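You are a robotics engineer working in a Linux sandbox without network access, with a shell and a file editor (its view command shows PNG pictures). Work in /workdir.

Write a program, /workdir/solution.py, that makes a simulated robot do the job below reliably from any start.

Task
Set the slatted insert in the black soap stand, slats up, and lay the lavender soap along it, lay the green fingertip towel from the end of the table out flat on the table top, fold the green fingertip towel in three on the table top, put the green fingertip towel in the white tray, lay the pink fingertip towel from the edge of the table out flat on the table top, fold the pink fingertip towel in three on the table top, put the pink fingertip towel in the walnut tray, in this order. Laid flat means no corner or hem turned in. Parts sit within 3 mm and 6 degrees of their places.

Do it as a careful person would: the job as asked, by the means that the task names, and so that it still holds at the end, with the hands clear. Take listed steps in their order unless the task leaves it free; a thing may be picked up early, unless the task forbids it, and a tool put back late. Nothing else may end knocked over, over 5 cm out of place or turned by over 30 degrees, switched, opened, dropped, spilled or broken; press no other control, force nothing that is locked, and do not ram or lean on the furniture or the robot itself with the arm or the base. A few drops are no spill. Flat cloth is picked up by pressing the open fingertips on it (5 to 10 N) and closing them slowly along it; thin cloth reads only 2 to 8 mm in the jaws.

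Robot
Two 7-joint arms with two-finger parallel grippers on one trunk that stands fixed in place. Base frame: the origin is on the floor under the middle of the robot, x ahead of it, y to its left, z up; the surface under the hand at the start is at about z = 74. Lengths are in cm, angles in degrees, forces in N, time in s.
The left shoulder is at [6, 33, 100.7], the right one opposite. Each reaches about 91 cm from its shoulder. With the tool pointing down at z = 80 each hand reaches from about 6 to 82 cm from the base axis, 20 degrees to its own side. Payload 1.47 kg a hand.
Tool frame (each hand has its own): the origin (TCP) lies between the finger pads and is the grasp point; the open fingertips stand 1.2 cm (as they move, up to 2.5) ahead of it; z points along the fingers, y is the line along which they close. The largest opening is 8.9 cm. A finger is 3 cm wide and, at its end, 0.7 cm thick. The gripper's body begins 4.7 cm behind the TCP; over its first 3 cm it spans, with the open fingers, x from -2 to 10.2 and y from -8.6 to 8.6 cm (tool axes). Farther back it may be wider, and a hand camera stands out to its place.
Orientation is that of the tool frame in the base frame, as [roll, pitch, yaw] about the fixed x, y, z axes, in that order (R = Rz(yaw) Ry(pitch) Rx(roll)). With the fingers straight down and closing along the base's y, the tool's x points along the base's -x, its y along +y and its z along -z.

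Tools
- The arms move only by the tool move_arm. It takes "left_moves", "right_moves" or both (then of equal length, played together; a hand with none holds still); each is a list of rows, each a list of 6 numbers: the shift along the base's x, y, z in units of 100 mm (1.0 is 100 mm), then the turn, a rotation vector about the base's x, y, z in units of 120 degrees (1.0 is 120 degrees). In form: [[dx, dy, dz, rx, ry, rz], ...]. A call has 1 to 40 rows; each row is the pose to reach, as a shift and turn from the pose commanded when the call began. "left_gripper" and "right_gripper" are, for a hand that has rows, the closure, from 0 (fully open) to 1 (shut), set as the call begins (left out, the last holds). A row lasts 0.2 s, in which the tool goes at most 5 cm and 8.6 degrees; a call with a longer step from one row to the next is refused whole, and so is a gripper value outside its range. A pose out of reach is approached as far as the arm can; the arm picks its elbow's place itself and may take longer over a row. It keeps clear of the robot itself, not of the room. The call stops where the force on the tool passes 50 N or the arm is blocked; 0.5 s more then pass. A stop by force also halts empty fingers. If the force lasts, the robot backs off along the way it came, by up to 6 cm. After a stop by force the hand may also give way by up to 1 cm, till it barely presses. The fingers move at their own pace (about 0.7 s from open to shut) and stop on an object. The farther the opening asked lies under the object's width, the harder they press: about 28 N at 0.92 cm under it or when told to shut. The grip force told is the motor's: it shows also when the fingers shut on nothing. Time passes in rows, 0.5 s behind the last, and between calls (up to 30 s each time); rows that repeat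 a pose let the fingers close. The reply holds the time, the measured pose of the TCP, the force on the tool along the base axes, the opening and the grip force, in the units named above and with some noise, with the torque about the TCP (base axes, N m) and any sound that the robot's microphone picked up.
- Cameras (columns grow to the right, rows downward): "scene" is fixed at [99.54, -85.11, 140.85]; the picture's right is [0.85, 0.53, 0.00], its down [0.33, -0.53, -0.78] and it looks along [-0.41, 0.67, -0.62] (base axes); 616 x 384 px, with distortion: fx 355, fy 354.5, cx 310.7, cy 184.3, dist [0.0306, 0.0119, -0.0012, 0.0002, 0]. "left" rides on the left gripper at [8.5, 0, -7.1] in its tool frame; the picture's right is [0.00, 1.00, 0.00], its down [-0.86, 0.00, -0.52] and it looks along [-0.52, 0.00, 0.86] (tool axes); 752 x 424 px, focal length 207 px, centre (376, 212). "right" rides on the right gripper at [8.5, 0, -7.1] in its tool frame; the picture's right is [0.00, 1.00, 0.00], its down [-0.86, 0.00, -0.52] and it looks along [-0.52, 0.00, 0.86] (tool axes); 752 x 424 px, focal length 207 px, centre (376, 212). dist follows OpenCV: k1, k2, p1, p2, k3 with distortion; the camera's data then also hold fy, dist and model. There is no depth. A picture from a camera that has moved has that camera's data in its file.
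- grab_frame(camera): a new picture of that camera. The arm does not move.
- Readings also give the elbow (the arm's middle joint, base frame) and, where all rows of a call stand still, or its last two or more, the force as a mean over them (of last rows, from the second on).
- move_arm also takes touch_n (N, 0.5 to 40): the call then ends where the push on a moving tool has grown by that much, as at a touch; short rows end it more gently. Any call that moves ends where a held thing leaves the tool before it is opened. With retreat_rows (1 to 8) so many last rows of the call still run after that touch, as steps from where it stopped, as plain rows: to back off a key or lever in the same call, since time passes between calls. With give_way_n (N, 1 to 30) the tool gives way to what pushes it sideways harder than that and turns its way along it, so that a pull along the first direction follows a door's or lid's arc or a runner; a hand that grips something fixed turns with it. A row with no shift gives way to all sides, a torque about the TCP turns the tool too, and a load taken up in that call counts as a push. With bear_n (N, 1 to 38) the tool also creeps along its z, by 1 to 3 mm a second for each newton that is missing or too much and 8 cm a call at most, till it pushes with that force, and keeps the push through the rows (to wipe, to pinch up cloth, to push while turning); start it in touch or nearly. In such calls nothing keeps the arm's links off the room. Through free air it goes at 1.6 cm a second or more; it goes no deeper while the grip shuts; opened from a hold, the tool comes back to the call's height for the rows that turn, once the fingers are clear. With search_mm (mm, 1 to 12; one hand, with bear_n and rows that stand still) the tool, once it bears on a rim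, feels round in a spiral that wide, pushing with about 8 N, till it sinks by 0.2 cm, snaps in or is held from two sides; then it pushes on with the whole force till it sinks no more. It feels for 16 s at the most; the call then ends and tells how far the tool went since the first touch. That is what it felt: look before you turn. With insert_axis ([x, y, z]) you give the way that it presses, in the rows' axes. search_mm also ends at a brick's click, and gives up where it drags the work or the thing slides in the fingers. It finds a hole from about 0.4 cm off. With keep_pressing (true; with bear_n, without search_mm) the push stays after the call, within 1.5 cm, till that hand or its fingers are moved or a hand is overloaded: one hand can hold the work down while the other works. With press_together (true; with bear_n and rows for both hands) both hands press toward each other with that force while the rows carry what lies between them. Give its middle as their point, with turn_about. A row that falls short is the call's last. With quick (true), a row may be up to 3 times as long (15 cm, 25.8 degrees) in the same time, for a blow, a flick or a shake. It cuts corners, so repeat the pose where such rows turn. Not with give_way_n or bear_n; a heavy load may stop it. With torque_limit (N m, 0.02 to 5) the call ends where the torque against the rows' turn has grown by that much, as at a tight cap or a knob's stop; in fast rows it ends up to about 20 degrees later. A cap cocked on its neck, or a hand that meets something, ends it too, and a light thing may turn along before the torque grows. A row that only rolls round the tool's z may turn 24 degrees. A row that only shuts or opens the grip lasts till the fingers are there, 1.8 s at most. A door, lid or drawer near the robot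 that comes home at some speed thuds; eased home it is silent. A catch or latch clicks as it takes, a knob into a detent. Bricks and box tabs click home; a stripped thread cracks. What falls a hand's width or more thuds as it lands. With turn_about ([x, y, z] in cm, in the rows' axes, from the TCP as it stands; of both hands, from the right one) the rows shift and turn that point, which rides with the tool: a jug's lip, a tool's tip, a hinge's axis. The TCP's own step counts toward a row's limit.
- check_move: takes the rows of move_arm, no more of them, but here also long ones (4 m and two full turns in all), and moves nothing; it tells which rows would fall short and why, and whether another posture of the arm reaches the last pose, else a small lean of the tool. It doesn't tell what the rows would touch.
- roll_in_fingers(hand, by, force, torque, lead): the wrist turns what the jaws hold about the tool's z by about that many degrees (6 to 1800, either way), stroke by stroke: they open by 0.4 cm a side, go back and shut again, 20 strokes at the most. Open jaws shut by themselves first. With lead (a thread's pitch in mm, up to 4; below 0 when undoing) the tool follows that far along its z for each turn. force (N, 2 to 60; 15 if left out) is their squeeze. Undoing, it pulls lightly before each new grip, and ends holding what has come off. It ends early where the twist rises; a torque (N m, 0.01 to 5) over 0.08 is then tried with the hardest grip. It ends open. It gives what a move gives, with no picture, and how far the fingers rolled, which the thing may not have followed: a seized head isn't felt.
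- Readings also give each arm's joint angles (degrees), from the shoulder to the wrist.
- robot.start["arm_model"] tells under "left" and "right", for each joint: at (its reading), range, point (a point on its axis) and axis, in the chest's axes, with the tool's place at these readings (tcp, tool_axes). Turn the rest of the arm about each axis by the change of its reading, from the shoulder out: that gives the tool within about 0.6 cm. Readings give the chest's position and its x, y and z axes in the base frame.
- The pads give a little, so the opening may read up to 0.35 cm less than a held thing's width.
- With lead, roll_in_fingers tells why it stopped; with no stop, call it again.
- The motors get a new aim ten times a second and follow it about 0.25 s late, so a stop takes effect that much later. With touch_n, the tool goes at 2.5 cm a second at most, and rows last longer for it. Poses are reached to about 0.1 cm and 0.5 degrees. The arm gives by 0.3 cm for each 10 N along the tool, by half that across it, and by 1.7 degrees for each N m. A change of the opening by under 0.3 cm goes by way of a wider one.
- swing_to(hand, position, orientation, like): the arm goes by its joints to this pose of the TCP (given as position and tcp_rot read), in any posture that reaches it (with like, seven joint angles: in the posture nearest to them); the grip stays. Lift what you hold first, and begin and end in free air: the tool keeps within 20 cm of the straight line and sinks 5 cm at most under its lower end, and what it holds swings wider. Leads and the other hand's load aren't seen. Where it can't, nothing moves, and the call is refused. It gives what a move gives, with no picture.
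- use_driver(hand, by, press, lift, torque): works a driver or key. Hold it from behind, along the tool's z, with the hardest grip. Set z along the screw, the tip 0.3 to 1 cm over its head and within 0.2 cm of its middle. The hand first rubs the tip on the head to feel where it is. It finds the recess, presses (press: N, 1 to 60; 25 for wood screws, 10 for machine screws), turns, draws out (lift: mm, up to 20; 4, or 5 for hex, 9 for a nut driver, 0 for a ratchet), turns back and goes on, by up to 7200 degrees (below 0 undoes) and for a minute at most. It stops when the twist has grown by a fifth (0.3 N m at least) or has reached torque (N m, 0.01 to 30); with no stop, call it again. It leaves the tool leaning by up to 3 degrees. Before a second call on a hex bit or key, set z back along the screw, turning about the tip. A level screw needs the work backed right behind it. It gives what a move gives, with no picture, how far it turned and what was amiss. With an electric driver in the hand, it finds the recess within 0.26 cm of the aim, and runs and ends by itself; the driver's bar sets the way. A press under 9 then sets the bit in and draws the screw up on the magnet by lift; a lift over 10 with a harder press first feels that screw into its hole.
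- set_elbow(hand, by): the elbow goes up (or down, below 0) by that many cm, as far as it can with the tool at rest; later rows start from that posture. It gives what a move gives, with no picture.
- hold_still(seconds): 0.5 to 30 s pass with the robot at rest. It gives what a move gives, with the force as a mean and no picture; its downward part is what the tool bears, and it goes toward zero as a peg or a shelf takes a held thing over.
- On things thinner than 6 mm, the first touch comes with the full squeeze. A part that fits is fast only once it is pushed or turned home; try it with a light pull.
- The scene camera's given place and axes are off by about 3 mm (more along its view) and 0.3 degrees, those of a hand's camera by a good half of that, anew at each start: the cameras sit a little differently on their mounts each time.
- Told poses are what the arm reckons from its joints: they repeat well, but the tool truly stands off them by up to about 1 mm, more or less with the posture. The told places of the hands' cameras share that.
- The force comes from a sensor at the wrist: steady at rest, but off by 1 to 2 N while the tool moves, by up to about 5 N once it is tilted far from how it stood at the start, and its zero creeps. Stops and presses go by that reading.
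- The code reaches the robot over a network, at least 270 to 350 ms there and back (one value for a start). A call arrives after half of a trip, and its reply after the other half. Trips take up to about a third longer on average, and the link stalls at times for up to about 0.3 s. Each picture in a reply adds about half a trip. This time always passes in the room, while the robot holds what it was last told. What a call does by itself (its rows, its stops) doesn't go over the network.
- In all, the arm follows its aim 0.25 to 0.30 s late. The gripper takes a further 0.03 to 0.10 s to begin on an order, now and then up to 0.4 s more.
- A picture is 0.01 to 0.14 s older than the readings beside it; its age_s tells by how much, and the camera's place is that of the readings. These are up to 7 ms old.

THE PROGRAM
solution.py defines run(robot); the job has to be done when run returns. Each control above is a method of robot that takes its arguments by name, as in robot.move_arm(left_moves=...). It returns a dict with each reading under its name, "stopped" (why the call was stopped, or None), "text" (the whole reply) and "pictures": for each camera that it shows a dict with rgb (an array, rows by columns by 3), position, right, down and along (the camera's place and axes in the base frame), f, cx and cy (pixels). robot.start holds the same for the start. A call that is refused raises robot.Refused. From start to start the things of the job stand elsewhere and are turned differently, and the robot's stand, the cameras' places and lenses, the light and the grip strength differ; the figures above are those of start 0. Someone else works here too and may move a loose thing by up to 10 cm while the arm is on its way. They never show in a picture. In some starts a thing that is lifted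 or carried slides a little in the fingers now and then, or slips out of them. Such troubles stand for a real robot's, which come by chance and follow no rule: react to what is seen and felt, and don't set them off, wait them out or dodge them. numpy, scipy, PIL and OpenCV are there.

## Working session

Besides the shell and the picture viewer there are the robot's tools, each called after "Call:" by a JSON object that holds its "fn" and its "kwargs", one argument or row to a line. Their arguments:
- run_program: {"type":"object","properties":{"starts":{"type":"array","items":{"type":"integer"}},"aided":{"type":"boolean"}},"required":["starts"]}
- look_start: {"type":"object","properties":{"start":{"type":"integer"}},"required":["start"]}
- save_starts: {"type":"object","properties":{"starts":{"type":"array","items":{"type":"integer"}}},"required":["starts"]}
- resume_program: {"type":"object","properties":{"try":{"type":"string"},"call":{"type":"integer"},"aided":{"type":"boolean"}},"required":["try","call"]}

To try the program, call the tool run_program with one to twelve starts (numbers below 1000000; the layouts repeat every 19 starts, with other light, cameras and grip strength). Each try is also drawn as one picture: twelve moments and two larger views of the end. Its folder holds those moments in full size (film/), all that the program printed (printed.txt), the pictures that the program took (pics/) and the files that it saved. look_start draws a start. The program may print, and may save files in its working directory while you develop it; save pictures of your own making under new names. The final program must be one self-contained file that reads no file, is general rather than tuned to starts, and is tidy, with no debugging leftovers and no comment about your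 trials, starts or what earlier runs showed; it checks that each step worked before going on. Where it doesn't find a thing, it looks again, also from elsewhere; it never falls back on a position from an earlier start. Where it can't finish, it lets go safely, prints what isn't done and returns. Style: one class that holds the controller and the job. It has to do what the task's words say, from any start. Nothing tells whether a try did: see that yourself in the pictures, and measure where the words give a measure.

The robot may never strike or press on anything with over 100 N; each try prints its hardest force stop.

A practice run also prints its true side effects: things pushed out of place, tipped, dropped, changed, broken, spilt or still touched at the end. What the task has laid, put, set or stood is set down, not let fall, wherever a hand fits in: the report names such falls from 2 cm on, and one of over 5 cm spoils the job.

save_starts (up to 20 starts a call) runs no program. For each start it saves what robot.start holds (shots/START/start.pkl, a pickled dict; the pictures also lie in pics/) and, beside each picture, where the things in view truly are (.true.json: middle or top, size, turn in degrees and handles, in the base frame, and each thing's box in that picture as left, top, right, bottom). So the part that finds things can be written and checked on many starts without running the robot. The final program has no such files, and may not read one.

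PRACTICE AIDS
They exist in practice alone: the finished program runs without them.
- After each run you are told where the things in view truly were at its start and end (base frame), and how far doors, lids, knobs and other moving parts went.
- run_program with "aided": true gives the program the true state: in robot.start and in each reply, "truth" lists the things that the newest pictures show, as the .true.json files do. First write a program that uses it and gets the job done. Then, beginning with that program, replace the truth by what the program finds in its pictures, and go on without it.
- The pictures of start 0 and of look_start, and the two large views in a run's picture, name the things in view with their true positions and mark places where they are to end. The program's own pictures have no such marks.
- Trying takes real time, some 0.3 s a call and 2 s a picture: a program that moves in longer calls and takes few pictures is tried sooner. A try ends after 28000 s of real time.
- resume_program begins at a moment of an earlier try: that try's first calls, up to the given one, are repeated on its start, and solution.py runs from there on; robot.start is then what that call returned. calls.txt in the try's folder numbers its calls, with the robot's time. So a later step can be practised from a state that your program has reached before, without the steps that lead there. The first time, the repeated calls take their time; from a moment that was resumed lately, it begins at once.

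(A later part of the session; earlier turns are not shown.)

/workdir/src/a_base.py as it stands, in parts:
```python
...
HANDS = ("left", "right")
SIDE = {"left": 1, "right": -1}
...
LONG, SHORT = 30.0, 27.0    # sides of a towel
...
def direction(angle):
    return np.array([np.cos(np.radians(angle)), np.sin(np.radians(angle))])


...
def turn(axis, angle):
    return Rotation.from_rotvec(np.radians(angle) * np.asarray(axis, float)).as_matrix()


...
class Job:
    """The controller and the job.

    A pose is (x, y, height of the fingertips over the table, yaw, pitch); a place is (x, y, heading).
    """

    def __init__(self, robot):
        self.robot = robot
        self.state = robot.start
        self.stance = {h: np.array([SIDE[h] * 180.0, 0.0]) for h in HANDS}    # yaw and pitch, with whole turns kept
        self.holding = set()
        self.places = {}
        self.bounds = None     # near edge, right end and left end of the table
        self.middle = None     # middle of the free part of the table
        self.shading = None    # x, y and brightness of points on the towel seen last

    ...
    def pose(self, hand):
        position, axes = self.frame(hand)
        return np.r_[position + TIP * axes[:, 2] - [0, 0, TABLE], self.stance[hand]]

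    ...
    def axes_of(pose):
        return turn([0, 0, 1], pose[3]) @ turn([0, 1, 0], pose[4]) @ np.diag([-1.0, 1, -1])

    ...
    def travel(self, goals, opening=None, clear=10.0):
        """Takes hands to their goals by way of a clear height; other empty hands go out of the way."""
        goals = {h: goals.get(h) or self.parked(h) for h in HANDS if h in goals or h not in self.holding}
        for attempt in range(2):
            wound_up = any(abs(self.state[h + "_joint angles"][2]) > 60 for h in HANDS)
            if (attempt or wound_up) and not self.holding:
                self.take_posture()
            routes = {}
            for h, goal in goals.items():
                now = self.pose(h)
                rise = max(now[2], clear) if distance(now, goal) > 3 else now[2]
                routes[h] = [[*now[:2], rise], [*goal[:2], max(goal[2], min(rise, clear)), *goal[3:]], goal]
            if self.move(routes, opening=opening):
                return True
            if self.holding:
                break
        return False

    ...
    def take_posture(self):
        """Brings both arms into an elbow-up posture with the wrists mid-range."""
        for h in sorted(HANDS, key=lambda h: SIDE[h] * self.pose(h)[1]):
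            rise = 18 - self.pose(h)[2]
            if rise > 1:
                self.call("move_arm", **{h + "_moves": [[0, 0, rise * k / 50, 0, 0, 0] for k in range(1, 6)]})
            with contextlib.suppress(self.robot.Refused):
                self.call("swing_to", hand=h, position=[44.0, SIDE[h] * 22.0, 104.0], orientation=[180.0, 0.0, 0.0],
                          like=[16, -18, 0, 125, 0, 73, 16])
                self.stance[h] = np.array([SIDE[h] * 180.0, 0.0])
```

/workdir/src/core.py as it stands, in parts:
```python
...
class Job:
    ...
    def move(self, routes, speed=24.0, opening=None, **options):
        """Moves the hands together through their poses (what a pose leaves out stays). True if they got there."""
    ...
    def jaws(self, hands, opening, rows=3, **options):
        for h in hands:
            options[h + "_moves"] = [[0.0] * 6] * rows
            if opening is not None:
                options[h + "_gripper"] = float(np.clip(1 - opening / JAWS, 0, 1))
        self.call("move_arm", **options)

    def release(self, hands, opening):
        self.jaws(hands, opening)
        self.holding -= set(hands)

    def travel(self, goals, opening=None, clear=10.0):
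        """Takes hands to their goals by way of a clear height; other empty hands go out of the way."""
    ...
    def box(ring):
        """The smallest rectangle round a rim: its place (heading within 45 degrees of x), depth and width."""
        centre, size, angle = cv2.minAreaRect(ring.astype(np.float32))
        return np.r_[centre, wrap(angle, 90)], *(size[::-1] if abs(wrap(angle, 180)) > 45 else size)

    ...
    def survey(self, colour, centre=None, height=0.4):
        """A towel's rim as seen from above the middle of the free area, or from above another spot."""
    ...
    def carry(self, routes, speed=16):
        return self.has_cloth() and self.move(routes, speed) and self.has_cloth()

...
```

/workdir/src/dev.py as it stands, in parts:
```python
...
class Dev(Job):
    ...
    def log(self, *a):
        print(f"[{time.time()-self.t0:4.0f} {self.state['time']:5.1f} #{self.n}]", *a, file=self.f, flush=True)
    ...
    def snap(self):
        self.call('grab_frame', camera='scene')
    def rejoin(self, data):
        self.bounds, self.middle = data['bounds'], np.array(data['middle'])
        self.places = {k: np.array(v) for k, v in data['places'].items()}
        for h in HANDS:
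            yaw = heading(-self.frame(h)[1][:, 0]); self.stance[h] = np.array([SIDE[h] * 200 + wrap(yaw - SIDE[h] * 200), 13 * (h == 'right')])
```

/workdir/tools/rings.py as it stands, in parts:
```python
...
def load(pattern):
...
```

```bash
cd /workdir; cat src/dev.py; cat exp/e11.py; cat exp/e10.py; cat exp/fold.py; cat tools/build.py; cat tools/state.py; ls runs | tail -30
```

```text
import time, pickle, sys
np.set_printoptions(precision=2, suppress=True, linewidth=200, legacy='1.25')
SIG = {SIGS}
class Dev(Job):
    def __init__(self, robot):
        self.t0 = time.time(); self.f = open('log.txt', 'w'); self.n = 0; self.truth = robot.start.get('truth'); self.seen = {}
        super().__init__(robot)
        self.note_truth(robot.start)
    def note_truth(self, r):
        if r.get('truth'):
            self.truth = r['truth']
            for t in r['truth']: self.seen[t['name']] = t
    def log(self, *a):
        print(f"[{time.time()-self.t0:4.0f} {self.state['time']:5.1f} #{self.n}]", *a, file=self.f, flush=True)
    def call(self, name, **args):
        r = super().call(name, **args); self.n += 1; self.note_truth(r)
        who = []; fr = sys._getframe(1)
        while fr and len(who) < 3:
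            if fr.f_code.co_name not in ('call', 'move', 'jaws', 'picture', 'release', '<genexpr>', '<listcomp>', '<dictcomp>'): who.append(fr.f_code.co_name)
            fr = fr.f_back
        if name == 'move_arm':
            s = ' '.join(f"{h[0].upper()}{np.round(self.pose(h)[:3],1).tolist()} F{r[h+'_contact_force']} g{self.gap(h)}" for h in HANDS if h + '_moves' in args)
            extra = ' | '.join(l for l in r['text'].split('\n') if not l.startswith(('time', 'left_', 'right_', 'chest', 'left joints', 'right joints')))
            extra = extra.replace('the force on the tool changed by as much as was asked', 'TOUCH').split('; the commanded pose')[0]
            self.log('mv', '<'.join(who[:2]), len(args.get('left_moves') or args.get('right_moves')), s, extra[:260])
        elif name == 'grab_frame':
            p = dict(r['pictures'][args['camera']]); p['truth'] = r.get('truth'); p['who'] = who; p['state'] = {k: v for k, v in self.state.items() if k not in ('pictures', 'text', 'truth')}
            p['gap'] = self.state.get(args['camera'] + '_finger_gap'); p['middle'] = self.middle; p['bounds'] = self.bounds; p['places'] = dict(self.places); p["tag"] = getattr(self, "tag", ""); p["colour"] = getattr(self, "colour", "green")
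            rgb = p.pop('rgb'); p['png'] = cv2.imencode('.png', rgb)[1]
            pickle.dump(p, open(f'p{self.n:03d}_{args["camera"]}.pkl', 'wb'))
            self.log('pic', args['camera'], '<'.join(who), [(t['own_corners'], t['lies_open']) for t in (r.get('truth') or []) if 'towel' in t['name'] and self.middle is not None and distance(t['centre'], self.middle) < 22])
        else: self.log(name, r['text'][:60].replace('\n', ' | '), r.get('stopped'))
        return r
    def layout(self):
        p = np.array(self.robot.start['left_position'] + self.robot.start['right_position'])
        return min(SIG, key=lambda k: np.linalg.norm(p - SIG[k]))
    def begin(self):
        self.take_posture()
        self.look_around('stand', 'insert', 'soap', 'walnut tray', 'white tray', 'green', 'pink')
        self.find_free_area('pink'); self.log('bounds', self.bounds, 'middle', self.middle)

    def snap(self):
        self.call('grab_frame', camera='scene')
    def rejoin(self, data):
        self.bounds, self.middle = data['bounds'], np.array(data['middle'])
        self.places = {k: np.array(v) for k, v in data['places'].items()}
        for h in HANDS:
            yaw = heading(-self.frame(h)[1][:, 0]); self.stance[h] = np.array([SIDE[h] * 200 + wrap(yaw - SIDE[h] * 200), 13 * (h == 'right')])

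class X(Dev):
    def vary(self):
        self.k = getattr(self, 'k', self.layout()) + 1
        self.far, self.deep = ((36, 2.0), (44, 1.2))[self.k % 2]
    def vary_fold(self):
        self.j = getattr(self, 'j', int(abs(self.robot.start['left_position'][0]) * 100)) + 1
        self.shift, self.more = ((0, 0), (0.7, 1.4), (1.2, 2.4))[self.j % 3]; self.tag += str(self.shift); self.log('foldvar', self.shift)
def run(robot):
    J = X(robot); J.do_job(); print(round(J.state['time']))
DATA = {'bounds': [26.75, -98.75, 37.5], 'middle': [44.25, -5.79], 'places': {'stand': [66.89, -8.71, -90.0], 'insert': [66.91, -8.69, -90.0], 'soap': [67.0, -8.59, -90.49], 'walnut tray': [47.75, -33.25, 0.0], 'white tray': [54.5, -53.5, 0.0], 'green': [[32.69, -13.69], [32.85, -16.68], [32.84, -19.66], [34.9, -20.79], [37.88, -20.8], [40.87, -20.85], [43.86, -20.79], [46.82, -20.98], [49.8, -20.89], [52.79, -20.99], [55.75, -21.29], [55.68, -19.1], [55.88, -16.33], [56.57, -13.42], [56.55, -10.43], [56.65, -7.44], [56.45, -4.45], [56.47, -1.46], [56.26, 1.52], [55.89, 4.49], [56.17, 7.39], [55.69, 9.95], [52.9, 9.21], [49.9, 9.21], [46.92, 9.2], [43.93, 9.11], [40.93, 9.21], [37.95, 9.21], [34.95, 9.31], [32.85, 8.0], [32.75, 5.02], [32.7, 2.03], [32.65, -0.97], [32.65, -3.97], [32.71, -6.96], [32.65, -9.96], [32.7, -12.94]], 'pink': [[27.24, 18.3], [28.73, 16.37], [31.7, 16.08], [34.52, 15.23], [37.35, 14.54], [39.91, 15.85], [42.61, 14.7], [45.34, 15.67], [47.07, 18.07], [48.4, 20.76], [48.17, 23.44], [46.69, 25.76], [46.09, 28.44], [45.39, 31.33], [43.39, 33.17], [40.77, 33.75], [38.48, 33.98], [35.98, 32.36], [33.23, 31.44], [31.32, 29.2], [30.69, 26.37], [30.29, 23.66], [28.73, 21.25], [27.23, 19.23]]}}

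class X(Dev):
    def pair(self, place, width, u, inset=2.0):
        a = place[2]
        return {h: (*(place[:2] + u * direction(a) + SIDE[h] * (width / 2 - inset) * direction(a + 90)), SIDE[h] * 270 + a) for h in HANDS}
    def along(self, a, course, speed=10):
        start = {h: self.pose(h)[:2] for h in HANDS}
        return self.move({h: [[*(start[h] + u * direction(a)), z] for u, z in course] for h in HANDS}, speed=speed)
    def fold_z(self, ring):
        place, D, W = self.box(ring); D = LONG if D > W else SHORT; w = D / 3; r = w - 1.75
        self.pinch(self.pair(place, W, w / 2), 3.5)
        self.along(place[2], [(-r + r * np.cos(t), 0.6 + (r - 0.6) * np.sin(t)) for t in np.radians([30, 60, 90, 120, 150])] + [(-2 * r + 0.5, 1.6)])
        self.release(HANDS, 4.5)
    def carry(self, ring, how, colour='green', name='white tray'):
        place, D, W = self.box(ring); self.log('box', place, D, W); a = place[2]; tray = self.places[name]; t = tray[2]; W = LONG if W > 29.8 else SHORT
        if how == 'M':
            self.pinch({'right': (*place[:2], -270 + a)}, 8.8, 4); self.snap()
            self.move({'right': [[*place[:2], 18]]}, speed=12); self.snap()
            self.move({'right': [[*tray[:2], 18, -180 + t]]}, speed=16); self.snap()
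            self.move({'right': [[*tray[:2], 1.5]]}, speed=7); self.snap()
            self.release(['right'], 8.8)
        else:
            self.pinch({'right': (*(place[:2] - (W / 2 - 2.5) * direction(a + 90)), -180 + a)}, 4, 3); h = W - 4.3
            self.move({'right': [[*(place[:2] - 6 * direction(a + 90)), 15], [*(place[:2] + [4, -4]), h + 6]]}, speed=14); self.snap()
            at = lambda u, z: [*(tray[:2] + (W / 2 - u) * direction(t)), z + 0.6]
            self.move({'right': [[*at(1, h + 6), -270 + t]]}, speed=16); self.snap()
            self.move({'right': [at(0, h + 1.5), at(6.4, h - 2.75)]}, speed=10); self.snap()
            self.move({'right': [at(h - 3.5, 6), at(h + 1.7, 4), at(h + 0.3, 1.8)]}, speed=12); self.snap()
            self.release(['right'], 4.5)
        self.survey(colour, tray)
def run(robot):
    J = X(robot); J.rejoin(DATA)
    ring = J.survey('green'); J.fold_z(ring); ring = J.survey('green'); J.carry(ring, 'E')

class X(Dev):
    def pair(self, place, width, u, inset=2.0):
        a = place[2]
        return {h: (*(place[:2] + u * direction(a) + SIDE[h] * (width / 2 - inset) * direction(a + 90)), SIDE[h] * 270 + a) for h in HANDS}
    def along(self, a, course, speed=10):
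        start = {h: self.pose(h)[:2] for h in HANDS}
        return self.move({h: [[*(start[h] + u * direction(a)), z] for u, z in course] for h in HANDS}, speed=speed)
    def fold_z(self, ring):
        place, D, W = self.box(ring); D = LONG if D > W else SHORT; w = D / 3; r = w - 1.75
        self.pinch(self.pair(place, W, w / 2), 3.5)
        self.along(place[2], [(-r + r * np.cos(t), 0.6 + (r - 0.6) * np.sin(t)) for t in np.radians([30, 60, 90, 120, 150])] + [(-2 * r + 0.5, 1.6)])
        self.release(HANDS, 4.5)
    def carry(self, ring, how, colour='green', name='white tray'):
        place, D, W = self.box(ring); self.log('box', place, D, W); a = place[2]; tray = self.places[name]; t = tray[2]; W = LONG if W > 29.8 else SHORT
        if how == 'M':
            self.pinch({'right': (*place[:2], -270 + a)}, 8.8, 4); self.snap()
            self.move({'right': [[*place[:2], 18]]}, speed=12); self.snap()
            self.move({'right': [[*tray[:2], 18, -180 + t]]}, speed=16); self.snap()
            self.move({'right': [[*tray[:2], 1.5]]}, speed=7); self.snap()
            self.release(['right'], 8.8)
        else:
            self.pinch({'right': (*(place[:2] - (W / 2 - 2.5) * direction(a + 90)), -180 + a)}, 4, 3); h = W - 4.3
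            self.move({'right': [[*(place[:2] - 6 * direction(a + 90)), 15], [*(place[:2] + [4, -4]), h + 6]]}, speed=14); self.snap()
            at = lambda u, z: [*(tray[:2] + (W / 2 - u) * direction(t)), z + 0.6]
            self.move({'right': [[*at(1, h + 6), -270 + t]]}, speed=16); self.snap()
            self.move({'right': [at(0, h + 1.5), at(6.4, h - 2.75)]}, speed=10); self.snap()
            self.move({'right': [at(h - 3.5, 6), at(h + 1.7, 4), at(h + 0.3, 1.8)]}, speed=12); self.snap()
            self.release(['right'], 4.5)
        self.survey(colour, tray)
import sys,pickle,glob
sig={s:(lambda d:d['left_position']+d['right_position'])(pickle.load(open(f'/workdir/shots/{s}/start.pkl','rb'))) for s in range(19)}
core=''.join(open(f).read() for f in sorted(glob.glob('/workdir/src/[a-f]_*.py')))
open('/workdir/src/core.py','w').write(core)
if sys.argv[1]=='final':
    text=''.join(l for l in core.splitlines(True) if '# DEV' not in l)
else:
    text=core.split('\ndef run(robot)')[0]+open('/workdir/src/dev.py').read().replace('{SIGS}',repr(sig))+open(sys.argv[1]).read()
open('/workdir/solution.py','w').write(text)
compile(text,'solution.py','exec')
import sys,glob,pickle,numpy as np
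def state(run,call):
    p=pickle.load(open(glob.glob(f'/workdir/runs/{run}/p{call:03d}*')[0],'rb'))
    return dict(bounds=[float(b) for b in p['bounds']],middle=np.round(p['middle'],2).tolist(),places={k:np.round(v if np.ndim(v)==1 else v[::12],2).tolist() for k,v in p['places'].items()})
if __name__=='__main__': print('DATA =',state(sys.argv[1],int(sys.argv[2])))
010_start43
010_start44
010_start45
010_start46
010_start47
011_start57
011_start58
011_start59
011_start60
011_start61
011_start62
011_start63
011_start64
011_start65
011_start66
011_start67
011_start68
012_start57
013_start69
013_start70
013_start71
013_start72
013_start73
013_start74
013_start75
013_start76
013_start78
013_start80
013_start84
013_start87
```

```bash
cd /workdir; ls tools; cat tools/v2.py tools/v3.py tools/v4.py tools/v5.py
```

```text
build.py
colors.py
kin.py
montage.py
ortho.py
rings.py
state.py
t_bias.py
t_find.py
t_fit.py
t_hem.py
t_hem2.py
t_over.py
t_pinch.py
t_pink.py
t_shade.py
t_tray.py
tab.py
v1.py
v2.py
v3.py
v4.py
v5.py
# usage: v2.py cols size who-filter dirs...   (one row per run)
import sys,glob,re; sys.path.insert(0,'/workdir/tools')
from ortho import *; from montage import montage
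cols=int(sys.argv[1]); size=int(sys.argv[2]); flt=sys.argv[3]; ims=[]
for d in sys.argv[4:]:
    s=int(re.search(r'start(\d+)',d).group(1)); o=OFF[s%19]; c0=(47+o[0],-4.5+o[1]); row=[]
    for f in sorted(glob.glob(d+'/p*.pkl')):
        p=loadp(f)
        if not re.search(flt,'<'.join(p['who'])+f[-10:]): continue
        half=22; res=2*half/size; c=p['middle'] if abs(p['position'][1]-p['middle'][1])<22 else (p['position'][0]-5,p['position'][1])
        if 'scene' in f: im=cv2.resize(p['rgb'][:,116:500,::-1].copy(),(size,size))
        else:
            im=ortho(p,c,half,res)
            for t in p.get('truth') or []:
                if 'towel' in t['name'] and np.linalg.norm(np.array(t['centre'][:2])-c)<20:
                    mark(im,c,t['own_corners'],half,res); cv2.putText(im,str(t['lies_open']),(3,size-5),0,.45,(255,255,255),1)
        cv2.putText(im,f"{s} {f.split('/')[-1][1:4]} {p.get('tag') or p['who'][1]}",(3,14),0,.45,(255,255,255),1); row.append(im)
    while len(row)%cols and len(sys.argv)>5: row.append(np.zeros((size,size,3),np.uint8))
    ims+=row
montage(ims,cols,'/workdir/view/a.png')
import sys,glob,re; sys.path.insert(0,'tools')
from ortho import *; from montage import montage
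ims=[]
for f in sys.argv[1:]:
    r,s,n=f.split(':'); f=glob.glob(f'runs/{r}_start{s}/p{int(n):03d}*')[0]; p=loadp(f); c=p['middle']
    im=ortho(p,c,19,0.08); g=im.astype('f4'); im=np.clip((g-g.mean((0,1)))*2.2+130,0,255).astype('u1')
    for t in p['truth']:
        if 'towel' in t['name'] and np.linalg.norm(np.array(t['centre'][:2])-c)<20: mark(im,c,t['own_corners'],19,0.08); print(f,t['own_corners'],t['top_z'],t['lies_open'])
    ims.append(im)
montage(ims,4,'view/a.png')
# usage: v4.py rundir...  -> all pictures of the runs (scene crops and ortho views)
import sys,glob; sys.path.insert(0,'/workdir/tools')
from ortho import *; from montage import montage
ims=[]; S=320
for d in sys.argv[1:]:
    for f in sorted(glob.glob(d+'/p*.pkl')):
        p=loadp(f)
        if 'scene' in f:
            pt=np.array(p['state']['right_position'])-[0,0,10]; r=pt-p['position']; z=r@p['along']
            u,v=p['cx']+p['f']*(r@p['right'])/z,p['cy']+p['f']*(r@p['down'])/z; w=int(p['f']*50/z)
            im=cv2.resize(cv2.getRectSubPix(p['rgb'][...,::-1].copy(),(w,w),(float(u),float(v))),(S,S),interpolation=cv2.INTER_CUBIC)
        else:
            c=(p['position'][0]-5,p['position'][1]); im=ortho(p,c,22,44/S)
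            for t in p.get('truth') or []:
                if 'towel' in t['name'] and np.linalg.norm(np.array(t['centre'][:2])-c)<16:
                    mark(im,c,t['own_corners'],22,44/S); cv2.putText(im,str(t['lies_open'])+' top '+str(t['top_z']),(3,S-5),0,.5,(255,255,255),1)
        cv2.putText(im,d[-11:]+' '+f.split('/')[-1][1:4],(3,14),0,.5,(255,255,255),1); ims.append(im)
montage(ims,6,'/workdir/view/a.png')
# usage: v5.py cols size regex(on tag|who) dirs...  -> fold/tray views, tight crops
import sys,glob,re; sys.path.insert(0,'/workdir/tools')
from ortho import *; from montage import montage
cols=int(sys.argv[1]); S=int(sys.argv[2]); ims=[]
for d in sys.argv[4:]:
    for f in sorted(glob.glob(d+'/p*.pkl')):
        p=loadp(f)
        if not re.search(sys.argv[3],p['tag']+'|'+'<'.join(p['who'])): continue
        tray='look_at_tray' in p['who']; c=np.array((p['position'][0]-5,p['position'][1]))
        ts=[t for t in p.get('truth') or [] if 'towel' in t['name'] and np.linalg.norm(np.array(t['centre'][:2])-c)<15]
        if not tray and ts: c=np.array(ts[0]['centre'][:2])
        im=ortho(p,c,20,40/S,75.8)
        for t in ts: mark(im,c,t['own_corners'],20,40/S)
        if not tray: im=np.rot90(im).copy()
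        im=im[:,S//4:-S//4].copy()
        for t in ts: cv2.putText(im,f"{t['lies_open']} {t['top_z']}",(2,S-4),0,.42,(255,255,255),1)
        cv2.putText(im,d.split('start')[1]+' '+f.split('/')[-1][1:4]+' '+p['tag'][4:],(2,12),0,.42,(0,255,255),1); ims.append(im)
print(len(ims)); montage(ims,cols,'/workdir/view/a.png')
```

```bash
cd /workdir; ls runs/013_start70 | head -30; cat runs/013_start70/printed.txt | head; python3 - <<'E'
import pickle,glob
f=sorted(glob.glob('runs/013_start70/p*.pkl'))
for x in f[-4:]:
    p=pickle.load(open(x,'rb')); print(x,p['who'])
    for t in p['truth']:
        if 'towel' in t['name'] or 'tray' in t['name']: print('  ',t)
E
python3 tools/v5.py 12 300 'lies_in_tray' runs/013_start*
```

```text
calls.txt
film
film.png
log.txt
p004_left.pkl
p005_right.pkl
p007_right.pkl
p009_right.pkl
p014_right.pkl
p020_right.pkl
p022_right.pkl
p024_right.pkl
p031_right.pkl
p033_right.pkl
p035_right.pkl
p037_right.pkl
p042_right.pkl
p048_right.pkl
p053_right.pkl
p059_right.pkl
p064_right.pkl
p070_right.pkl
p072_left.pkl
p083_right.pkl
p093_right.pkl
p105_right.pkl
p112_right.pkl
p126_right.pkl
p133_right.pkl
p143_right.pkl
654
runs/013_start70/p247_right.pkl ['look_at_tray', 'locate_tray', 'put_away']
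   {'name': 'fingertip towel', 'centre': [43.4, -57.1, 75.7], 'corners': [[28.7, -59.7, 75.0], [56.9, -64.1, 74.9], [57.1, -54.0, 75.0], [30.0, -50.4, 74.9]], 'top_z': 77.7, 'own_corners': [[56.9, -64.1, 74.9], [29.3, -59.8, 76.7], [30.0, -50.4, 74.9], [57.1, -54.0, 75.0]], 'lies_open': 0.38}
   {'name': 'tray white', 'top': [43.8, -57.6, 74.6], 'size': [33.5, 13.5], 'yaw': -6.0}
   {'name': 'fingertip towel', 'centre': [31.8, -6.8, 74.9], 'corners': [[27.0, -21.6, 74.3], [36.1, -21.4, 75.2], [37.6, 7.4, 75.5], [27.7, 7.9, 74.3]], 'top_z': 76.4, 'own_corners': [[27.0, -21.6, 74.3], [27.7, 7.9, 74.3], [37.6, 7.4, 75.5], [36.1, -21.4, 75.2]], 'lies_open': 0.38}
   {'name': 'tray walnut', 'top': [44.0, -37.6, 74.6], 'size': [33.5, 13.5], 'yaw': 6.0}
   {'name': 'walnut tray', 'centre': [44.0, -37.6, 75.3], 'size': [34.5, 14.5, 2.6], 'yaw': 6.0, 'tilt': 0, 'foot_top_z': [74.0, 76.6]}
   {'name': 'white tray', 'centre': [43.8, -57.6, 75.3], 'size': [34.5, 14.5, 2.6], 'yaw': -6.0, 'tilt': 0, 'foot_top_z': [74.0, 76.6]}
runs/013_start70/p249_right.pkl ['survey', 'put_away', '<lambda>']
   {'name': 'fingertip towel', 'centre': [43.4, -57.1, 75.7], 'corners': [[28.7, -59.7, 75.0], [56.9, -64.1, 74.9], [57.1, -54.0, 75.0], [30.0, -50.4, 74.9]], 'top_z': 77.7, 'own_corners': [[56.9, -64.1, 74.9], [29.3, -59.8, 76.7], [30.0, -50.4, 74.9], [57.1, -54.0, 75.0]], 'lies_open': 0.38}
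   {'name': 'tray white', 'top': [43.8, -57.6, 74.6], 'size': [33.5, 13.5], 'yaw': -6.0}
   {'name': 'fingertip towel', 'centre': [31.8, -6.8, 74.9], 'corners': [[27.0, -21.6, 74.3], [36.1, -21.4, 75.2], [37.6, 7.4, 75.5], [27.7, 7.9, 74.3]], 'top_z': 76.4, 'own_corners': [[27.0, -21.6, 74.3], [27.7, 7.9, 74.3], [37.6, 7.4, 75.5], [36.1, -21.4, 75.2]], 'lies_open': 0.38}
   {'name': 'tray walnut', 'top': [44.0, -37.6, 74.6], 'size': [33.5, 13.5], 'yaw': 6.0}
   {'name': 'walnut tray', 'centre': [44.0, -37.6, 75.3], 'size': [34.5, 14.5, 2.6], 'yaw': 6.0, 'tilt': 0, 'foot_top_z': [74.0, 76.6]}
runs/013_start70/p257_right.pkl ['look_at_tray', 'lies_in_tray', 'put_away']
   {'name': 'fingertip towel', 'centre': [43.4, -57.1, 75.7], 'corners': [[28.7, -59.7, 75.0], [56.9, -64.1, 74.9], [57.1, -54.0, 75.0], [30.0, -50.4, 74.9]], 'top_z': 77.7, 'own_corners': [[56.9, -64.1, 74.9], [29.3, -59.8, 76.7], [30.0, -50.4, 74.9], [57.1, -54.0, 75.0]], 'lies_open': 0.38}
   {'name': 'tray white', 'top': [43.8, -57.6, 74.6], 'size': [33.5, 13.5], 'yaw': -6.0}
   {'name': 'fingertip towel', 'centre': [45.0, -38.4, 75.7], 'corners': [[30.5, -34.2, 74.9], [30.7, -42.6, 76.5], [59.4, -42.9, 76.9], [59.3, -33.7, 76.2]], 'top_z': 77.3, 'own_corners': [[30.5, -34.2, 74.9], [56.1, -37.0, 74.9], [59.4, -42.9, 76.9], [30.7, -42.6, 76.5]], 'lies_open': 0.35}
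   {'name': 'tray walnut', 'top': [44.0, -37.6, 74.6], 'size': [33.5, 13.5], 'yaw': 6.0}
   {'name': 'walnut tray', 'centre': [44.0, -37.6, 75.3], 'size': [34.5, 14.5, 2.6], 'yaw': 6.0, 'tilt': 0, 'foot_top_z': [74.0, 76.6]}
   {'name': 'white tray', 'centre': [43.8, -57.6, 75.3], 'size': [34.5, 14.5, 2.6], 'yaw': -6.0, 'tilt': 0, 'foot_top_z': [74.0, 76.6]}
runs/013_start70/p259_right.pkl ['look_closely', 'inspect_stand', 'set_in_stand']
   {'name': 'fingertip towel', 'centre': [43.4, -57.1, 75.7], 'corners': [[28.7, -59.7, 75.0], [56.9, -64.1, 74.9], [57.1, -54.0, 75.0], [30.0, -50.4, 74.9]], 'top_z': 77.7, 'own_corners': [[56.9, -64.1, 74.9], [29.3, -59.8, 76.7], [30.0, -50.4, 74.9], [57.1, -54.0, 75.0]], 'lies_open': 0.38}
   {'name': 'tray white', 'top': [43.8, -57.6, 74.6], 'size': [33.5, 13.5], 'yaw': -6.0}
   {'name': 'fingertip towel', 'centre': [45.0, -38.4, 75.7], 'corners': [[30.5, -34.2, 74.9], [30.7, -42.6, 76.5], [59.4, -42.9, 76.9], [59.3, -33.7, 76.2]], 'top_z': 77.3, 'own_corners': [[30.5, -34.2, 74.9], [56.1, -37.0, 74.9], [59.4, -42.9, 76.9], [30.7, -42.6, 76.5]], 'lies_open': 0.35}
   {'name': 'tray walnut', 'top': [44.0, -37.6, 74.6], 'size': [33.5, 13.5], 'yaw': 6.0}
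   {'name': 'walnut tray', 'centre': [44.0, -37.6, 75.3], 'size': [34.5, 14.5, 2.6], 'yaw': 6.0, 'tilt': 0, 'foot_top_z': [74.0, 76.6]}
44
```

View /workdir/view/a.png

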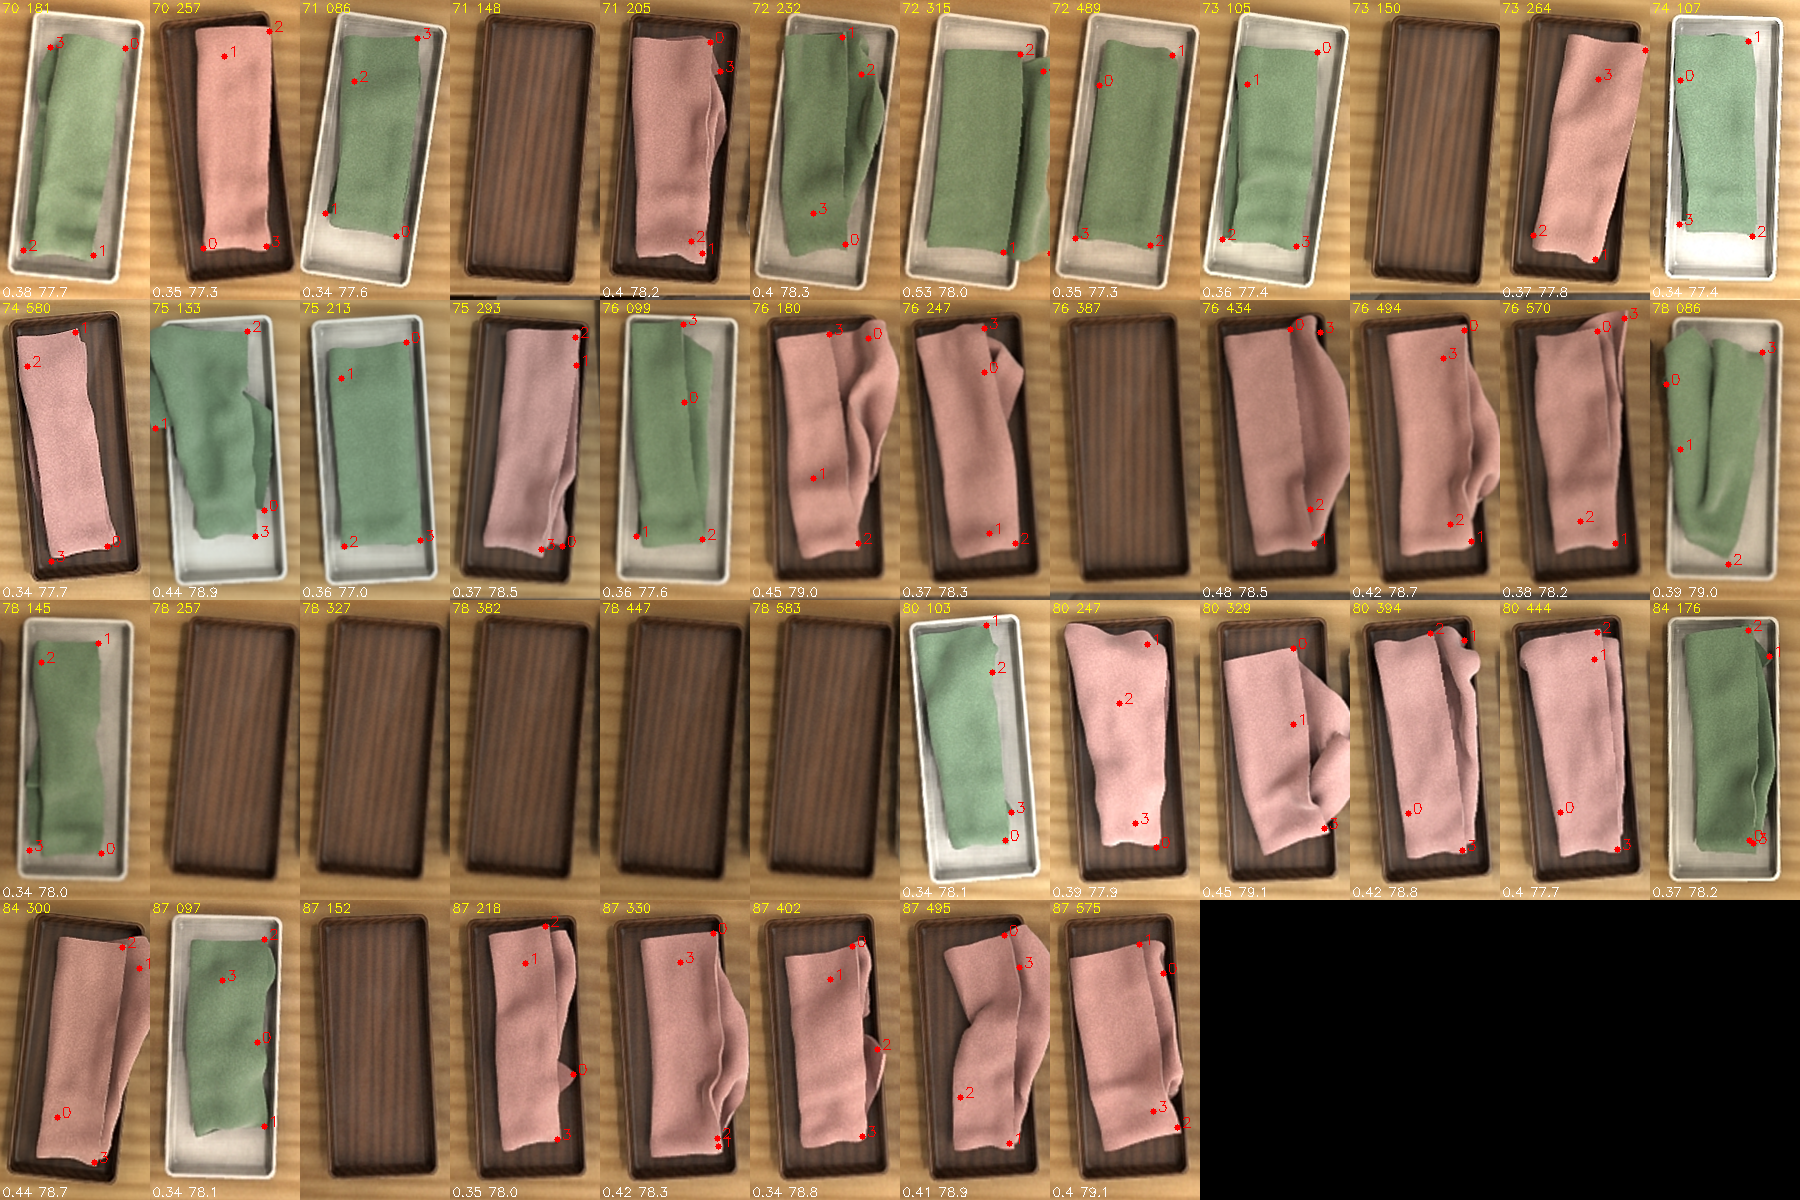

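```bash
cd /workdir; python3 tools/state.py 013_start71 78 > exp/d71.py; cat > exp/carry.py <<'E'

class X(Dev):
    def grip_all(self, spot, yaw, opening, bear=6, above=4):
        self.travel({'right': [*spot, above, yaw, 0]}, opening)
        self.move({'right': [[*spot, -0.3]]}, speed=2.5, touch_n=4)
        self.jaws(['right'], 0, bear_n=bear); self.holding.add('right')
    def mid(self, ring, yaw, opening, name='white tray', colour='green'):
        place, D, W = self.box(ring); self.log('box', place, D, W); a = place[2]; tray = self.places[name]; t = tray[2]
        self.grip_all(place[:2], yaw + a, opening); self.snap()
        self.move({'right': [[*place[:2], 8]]}, speed=10); self.snap()
        self.move({'right': [[*place[:2], 18]]}, speed=10); self.snap()
        self.move({'right': [[*tray[:2], 18, yaw + 90 * (1 if yaw < -200 else -1) + t]]}, speed=16); self.snap()
        self.move({'right': [[*tray[:2], 9]]}, speed=7); self.snap()
        self.move({'right': [[*tray[:2], 1.5]]}, speed=7); self.snap()
        self.release(['right'], opening)
        self.survey(colour, tray)
E
cat exp/d71.py exp/carry.py > exp/e12.py; cat >> exp/e12.py <<'E'
def run(robot):
    J = X(robot); J.rejoin(DATA)
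    ring = J.survey('green', height=1.6); J.mid(ring, -270, 8.8)
E
python3 tools/build.py exp/e12.py; sed -n 74,90p runs/013_start71/log.txt | cut -c1-200; grep -n "^78\|^ *78" runs/013_start71/calls.txt | cut -c1-200
```

```text
[ 234 110.7 #45] mv carry<trail 22 L[32.3, -8.1, 37.7] F[0.2, 0.5, -0.1] g0.31 
[ 258 115.7 #46] mv carry<trail 16 L[58.5, 29.0, 8.0] F[0.0, 0.2, 0.2] g0.31 
[ 269 118.8 #47] mv travel<survey 10 R[43.0, 11.0, 28.0] F[-0.1, 0.0, -0.6] g8.89 
[ 272 118.8 #48] pic right survey<open_out<lay_flat [([[50.8, 16.7, 74.3], [33.0, 9.5, 74.3], [50.7, 11.4, 74.3], [60.7, 27.0, 78.7]], 0.37)]
[ 272 118.8 #48] trailed 32.0 94
[ 283 122.3 #49] mv travel<pinch 9 R[43.6, 11.0, 1.9] F[0.0, 0.0, -0.1] g4.49 
[ 292 124.2 #50] mv pinch<pinch_either_way 5 R[43.7, 11.1, 0.9] F[-0.5, -0.7, 2.9] g4.52 stopped in row 5 (right hand): TOUCH
[ 304 126.9 #51] mv pinch<pinch_either_way 3 R[43.7, 11.1, 0.7] F[-0.9, -0.8, 6.3] g0.27 
[ 322 131.1 #52] mv carry<draw_taut 12 L[33.6, 25.3, 27.0] F[-0.2, 0.4, -0.1] g0.31 R[33.4, 2.6, 26.7] F[0.0, -0.1, -0.5] g0.27 
[ 334 133.6 #53] mv draw_taut<lay_doubled 16 L[33.5, 28.3, 26.9] F[0.0, -1.3, 0.1] g0.31 R[33.3, -0.3, 26.8] F[-0.1, 2.1, -0.1] g0.27 stopped in row 8 (right hand): TOUCH
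[ 334 133.6 #53] drawn 28.574975976167842
[ 346 136.9 #54] mv carry<lay_doubled 11 L[56.1, 28.1, 2.5] F[-0.3, -1.3, 0.3] g0.31 R[56.1, -0.1, 2.4] F[-0.3, 1.4, 0.0] g0.27 
[ 352 138.2 #55] mv let_go<lay_flat 2 L[56.0, 28.1, 2.5] F[-0.2, -1.0, 0.0] g0.31 R[56.1, -0.1, 2.5] F[-0.4, 1.5, -0.1] g0.27 
[ 361 141.0 #56] mv let_go<lay_flat 3 L[55.9, 28.1, 2.5] F[-0.2, 0.6, 0.2] g5.03 R[56.1, -0.2, 2.6] F[-0.3, -0.1, 0.0] g4.99 
[ 367 144.0 #57] mv travel<survey 10 L[42.0, 49.1, 25.0] F[-0.1, 0.4, -0.2] g8.89 R[43.0, 11.0, 28.0] F[-0.2, -0.1, -0.1] g8.89 
[ 368 144.0 #58] pic right survey<lay_flat<put_away [([[52.0, 6.0, 74.3], [47.0, -5.6, 74.3], [35.9, 18.8, 74.4], [56.2, 30.7, 74.3]], 0.72)]
[ 368 144.0 #58] flat? [27.2 24.4 26.6 18. ] 1.1 0.71
78:78 207.2 s grab_frame
```

Call:
{"fn": "resume_program", "kwargs": {
  "try": "013_start71",
  "call": 78,
  "aided": true
}}

```text
start 71: the program ran to its end; ended at 242 s after 19 calls; force stops 0; side effects: none; picture: runs/014_start71/film.png
truly, at the start (base frame, cm): slatted insert middle [67.2, 23.1, 74.8], turned -61.0 degrees; lavender soap middle [71.4, -10.4, 75.1], turned 173.0 degrees; fingertip towel middle [63.7, 40.3, 76.5], its own corners [[68.6, 39.5, 74.3], [63.5, 31.4, 74.3], [56.8, 32.4, 74.3], [71.7, 44.6, 74.3]], 23% lying open; table top top [70.0, -15.5, 74.0], turned -90.0 degrees; tray white top [51.9, -36.3, 74.6], turned -9.0 degrees; fingertip towel middle [40.0, 38.2, 76.0], its own corners [[43.3, 45.8, 74.3], [49.0, 37.9, 74.3], [28.0, 33.2, 74.3], [41.1, 43.4, 76.7]], 34% lying open; tray walnut top [47.8, -16.2, 74.6], turned -5.0 degrees; walnut tray middle [47.8, -16.2, 75.3], turned -5.0 degrees; soap stand middle [67.0, 6.5, 74.9], turned -90.0 degrees; white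 tray middle [51.9, -36.3, 75.3], turned -9.0 degrees
truly, at the end (base frame, cm): slatted insert middle [67.0, 6.5, 75.8], turned -90.0 degrees; lavender soap middle [67.0, 6.4, 77.8], turned -90.0 degrees; fingertip towel middle [51.7, -36.3, 76.5], its own corners [[61.8, -32.9, 74.9], [57.3, -42.4, 74.9], [44.9, -39.5, 74.9], [41.2, -30.9, 75.0]], 24% lying open; table top top [70.0, -15.5, 74.0], turned -90.0 degrees; tray white top [51.9, -36.3, 74.6], turned -9.0 degrees; fingertip towel middle [40.0, 38.2, 76.0], its own corners [[43.3, 45.8, 74.3], [49.0, 37.9, 74.3], [28.0, 33.2, 74.3], [41.1, 43.4, 76.7]], 34% lying open; tray walnut top [47.8, -16.2, 74.6], turned -5.0 degrees; white tray middle [51.9, -36.3, 75.3], turned -9.0 degrees; walnut tray middle [47.8, -16.2, 75.3], turned -5.0 degrees
```

```bash
cd /workdir; python3 tools/v4.py runs/014_start71; cut -c1-170 runs/014_start71/log.txt | grep -v " pic "
```

```text
[   1 209.0 #1] mv travel<survey 3 L[42.0, 49.0, 25.0] F[-0.1, 0.1, 0.3] g8.89 R[43.0, 11.0, 28.0] F[-0.2, 0.0, 0.0] g8.89 
[   3 209.0 #2] box [36.43 10.94 -0.78] 10.642053604125977 27.409433364868164
[   6 213.6 #3] mv travel<grip_all 15 L[42.0, 49.0, 25.1] F[-0.7, 0.0, 0.3] g8.89 R[36.5, 10.9, 4.0] F[-0.2, 0.1, 0.3] g8.89 
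[  10 216.3 #4] mv grip_all<mid 9 R[36.4, 11.0, -0.2] F[-0.4, -0.5, 0.4] g8.89 
[  21 219.7 #5] mv grip_all<mid 3 R[36.5, 11.2, 0.7] F[-0.4, 0.8, 6.2] g1.68 
[  30 222.0 #7] mv mid<run 4 R[36.3, 10.7, 7.6] F[-0.2, -0.5, -0.7] g1.64 
[  39 224.8 #9] mv mid<run 6 R[36.5, 10.9, 17.9] F[0.0, -0.1, -0.6] g1.64 
[  58 229.5 #11] mv mid<run 16 R[51.9, -36.4, 18.0] F[-0.2, 0.4, -0.1] g1.56 
[  71 232.6 #13] mv mid<run 7 R[52.0, -36.4, 9.0] F[0.1, 0.3, -0.6] g1.56 
[  84 235.3 #15] mv mid<run 6 R[51.9, -36.4, 1.7] F[-0.3, -0.2, 4.7] g1.56 
[  96 238.8 #17] mv mid<run 3 R[52.0, -36.4, 1.8] F[0.1, 0.5, -0.1] g8.85 
[  98 241.5 #18] mv travel<survey 8 L[42.0, 49.0, 25.0] F[-0.2, 0.4, -0.1] g8.89 R[50.3, -36.4, 27.7] F[-0.2, 0.0, 0.1] g8.85 
```

View /workdir/view/a.png

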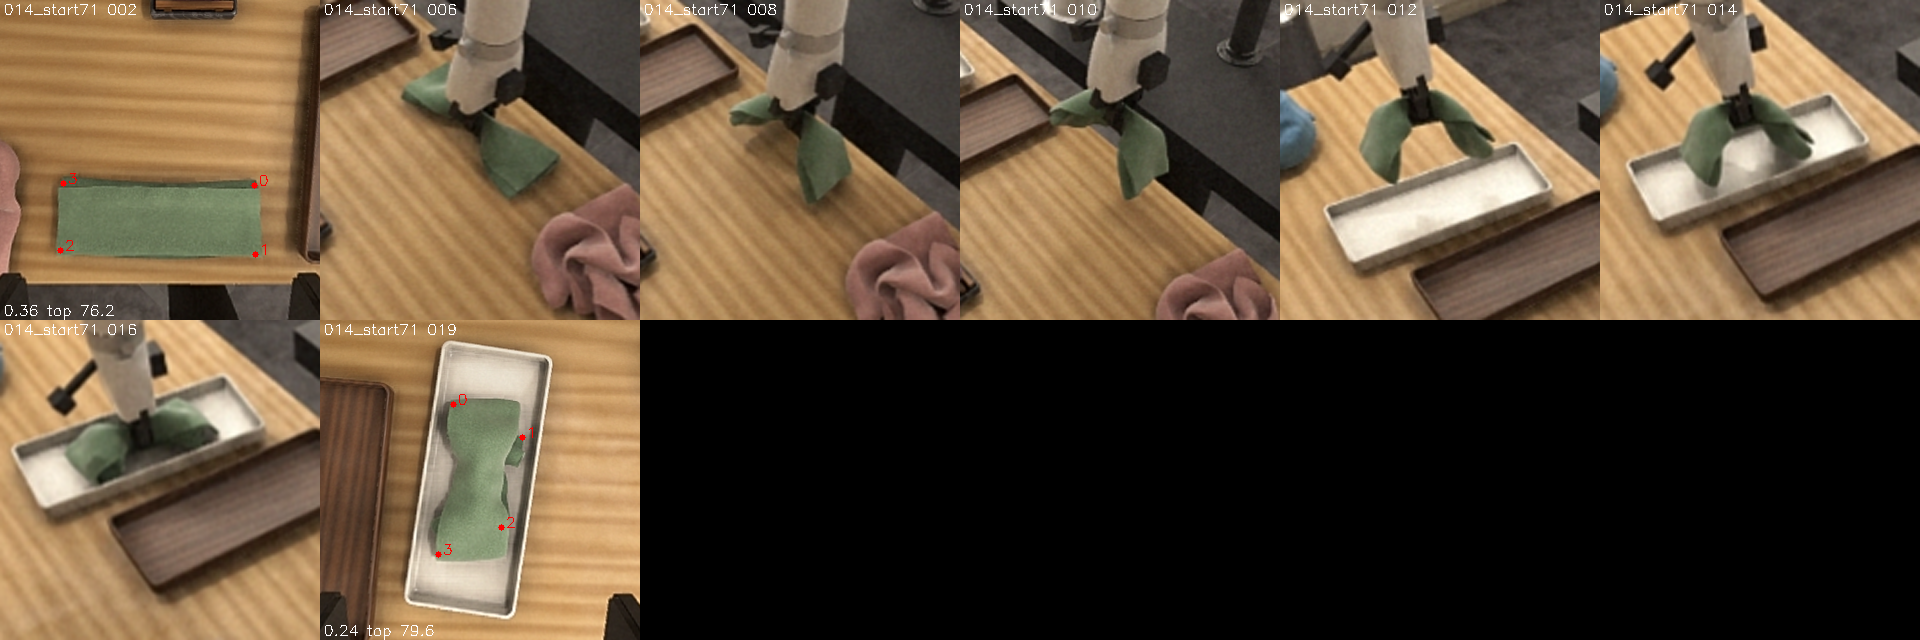

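```bash
cd /workdir; python3 - <<'E'
import re
s=open('src/a_base.py').read()
s=s.replace("A pose is (x, y, height of the fingertips over the table, yaw, pitch)","A pose is (x, y, height of the fingertips over the table, yaw, pitch, roll)")
s=s.replace("np.array([SIDE[h] * 180.0, 0.0]) for h in HANDS}    # yaw and pitch, with whole turns kept","np.array([SIDE[h] * 180.0, 0, 0]) for h in HANDS}    # yaw, pitch and roll, with whole turns kept")
s=s.replace("self.stance[h] = np.array([SIDE[h] * 180.0, 0.0])","self.stance[h] = np.array([SIDE[h] * 180.0, 0, 0])")
s=s.replace("""        return turn([0, 0, 1], pose[3]) @ turn([0, 1, 0], pose[4]) @ np.diag([-1.0, 1, -1])""","""        return Rotation.from_euler("ZYX", np.r_[pose[3:], 0][:3], degrees=True).as_matrix() @ np.diag([-1.0, 1, -1])""")
s=s.replace("""routes[h] = [[*now[:2], rise], [*goal[:2], max(goal[2], min(rise, clear)), *goal[3:]], goal]""","""routes[h] = [[*now[:2], rise], [*goal[:2], max(goal[2], min(rise, clear)), *np.r_[goal[3:], 0][:3]], goal]""")
open('src/a_base.py','w').write(s)
s=open('src/dev.py').read()
s=s.replace("13 * (h == 'right')])","13 * (h == 'right'), 0])")
open('src/dev.py','w').write(s)
E
cat >> exp/carry.py <<'E'
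    def end(self, ring, inset, opening, roll=0, bear=6, name='white tray', colour='green', lift_roll=0):
        place, D, W = self.box(ring); self.log('box', place, D, W); a = place[2]; tray = self.places[name]; t = tray[2]
        L = LONG if W > 28.8 else SHORT
        along = direction(a + 90); spot = place[:2] - (W / 2 - inset) * along
        self.travel({'right': [*spot, 3, -180 + a, 0, roll]}, opening)
        self.move({'right': [[*spot, -0.3]]}, speed=2.5, touch_n=4)
        self.jaws(['right'], 0, bear_n=bear); self.holding.add('right'); self.snap()
        self.move({'right': [[*(spot + 6 * along), 15, -180 + a, 0, 0], [*(spot + [3, 8]), L + 2]]}, speed=14); self.snap()
        at = lambda u, z: [*(tray[:2] + u * direction(t)), z]
        u0 = (self.bounds[0] - 5 - tray[0]) / direction(t)[0]
        self.move({'right': [[*at(u0, L + 2), -90 + t]]}, speed=16); self.snap()
        self.move({'right': [at(u0, 9), at(-10, 7)]}, speed=12); self.snap()
        self.move({'right': [at(4, 5)]}, speed=10); self.snap()
        self.move({'right': [at(L / 2 - 2.5, 4.5), at(L / 2 - 3.5, 2.2)]}, speed=8); self.snap()
        self.release(['right'], 4.5)
        self.survey(colour, tray)
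E
mk(){ cat exp/d71.py exp/carry.py > exp/e12.py; printf 'def run(robot):\n    J = X(robot); J.rejoin(DATA)\n    ring = J.survey("green", height=1.6); %s\n' "$1" >> exp/e12.py; python3 tools/build.py exp/e12.py; }
cat > tools/mk.sh <<'E'
#!/bin/bash
# usage: mk.sh datafile colour 'python statement'
cd /workdir; cat exp/$1.py exp/carry.py > exp/e12.py; printf 'def run(robot):\n    J = X(robot); J.rejoin(DATA)\n    ring = J.survey("%s", height=1.6); %s\n' "$2" "$3" >> exp/e12.py; python3 tools/build.py exp/e12.py
E
chmod +x tools/mk.sh; tools/mk.sh d71 green 'J.end(ring, 2.6, 6.5)'
```

```text
(no output)
```

Call:
{"fn": "resume_program", "kwargs": {
  "try": "013_start71",
  "call": 78,
  "aided": true
}}

```text
start 71: the program ran to its end; ended at 252 s after 22 calls; force stops 0; side effects: none; picture: runs/015_start71/film.png
truly, at the start (base frame, cm): slatted insert middle [67.2, 23.1, 74.8], turned -61.0 degrees; lavender soap middle [71.4, -10.4, 75.1], turned 173.0 degrees; fingertip towel middle [63.7, 40.3, 76.5], its own corners [[68.6, 39.5, 74.3], [63.5, 31.4, 74.3], [56.8, 32.4, 74.3], [71.7, 44.6, 74.3]], 23% lying open; table top top [70.0, -15.5, 74.0], turned -90.0 degrees; tray white top [51.9, -36.3, 74.6], turned -9.0 degrees; fingertip towel middle [40.0, 38.2, 76.0], its own corners [[43.3, 45.8, 74.3], [49.0, 37.9, 74.3], [28.0, 33.2, 74.3], [41.1, 43.4, 76.7]], 34% lying open; tray walnut top [47.8, -16.2, 74.6], turned -5.0 degrees; walnut tray middle [47.8, -16.2, 75.3], turned -5.0 degrees; soap stand middle [67.0, 6.5, 74.9], turned -90.0 degrees; white tray middle [51.9, -36.3, 75.3], turned -9.0 degrees
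truly, at the end (base frame, cm): slatted insert middle [67.0, 6.5, 75.8], turned -90.0 degrees; lavender soap middle [67.0, 6.4, 77.8], turned -90.0 degrees; fingertip towel middle [52.8, -36.0, 75.7], its own corners [[66.0, -33.5, 75.8], [54.9, -29.8, 78.3], [37.8, -30.8, 74.9], [41.6, -32.1, 76.4]], 40% lying open; table top top [70.0, -15.5, 74.0], turned -90.0 degrees; tray white top [51.9, -36.3, 74.6], turned -9.0 degrees; fingertip towel middle [40.0, 38.2, 76.0], its own corners [[43.3, 45.8, 74.3], [49.0, 37.9, 74.3], [28.0, 33.2, 74.3], [41.1, 43.4, 76.7]], 34% lying open; tray walnut top [47.8, -16.2, 74.6], turned -5.0 degrees; white tray middle [51.9, -36.3, 75.3], turned -9.0 degrees; walnut tray middle [47.8, -16.2, 75.3], turned -5.0 degrees
```

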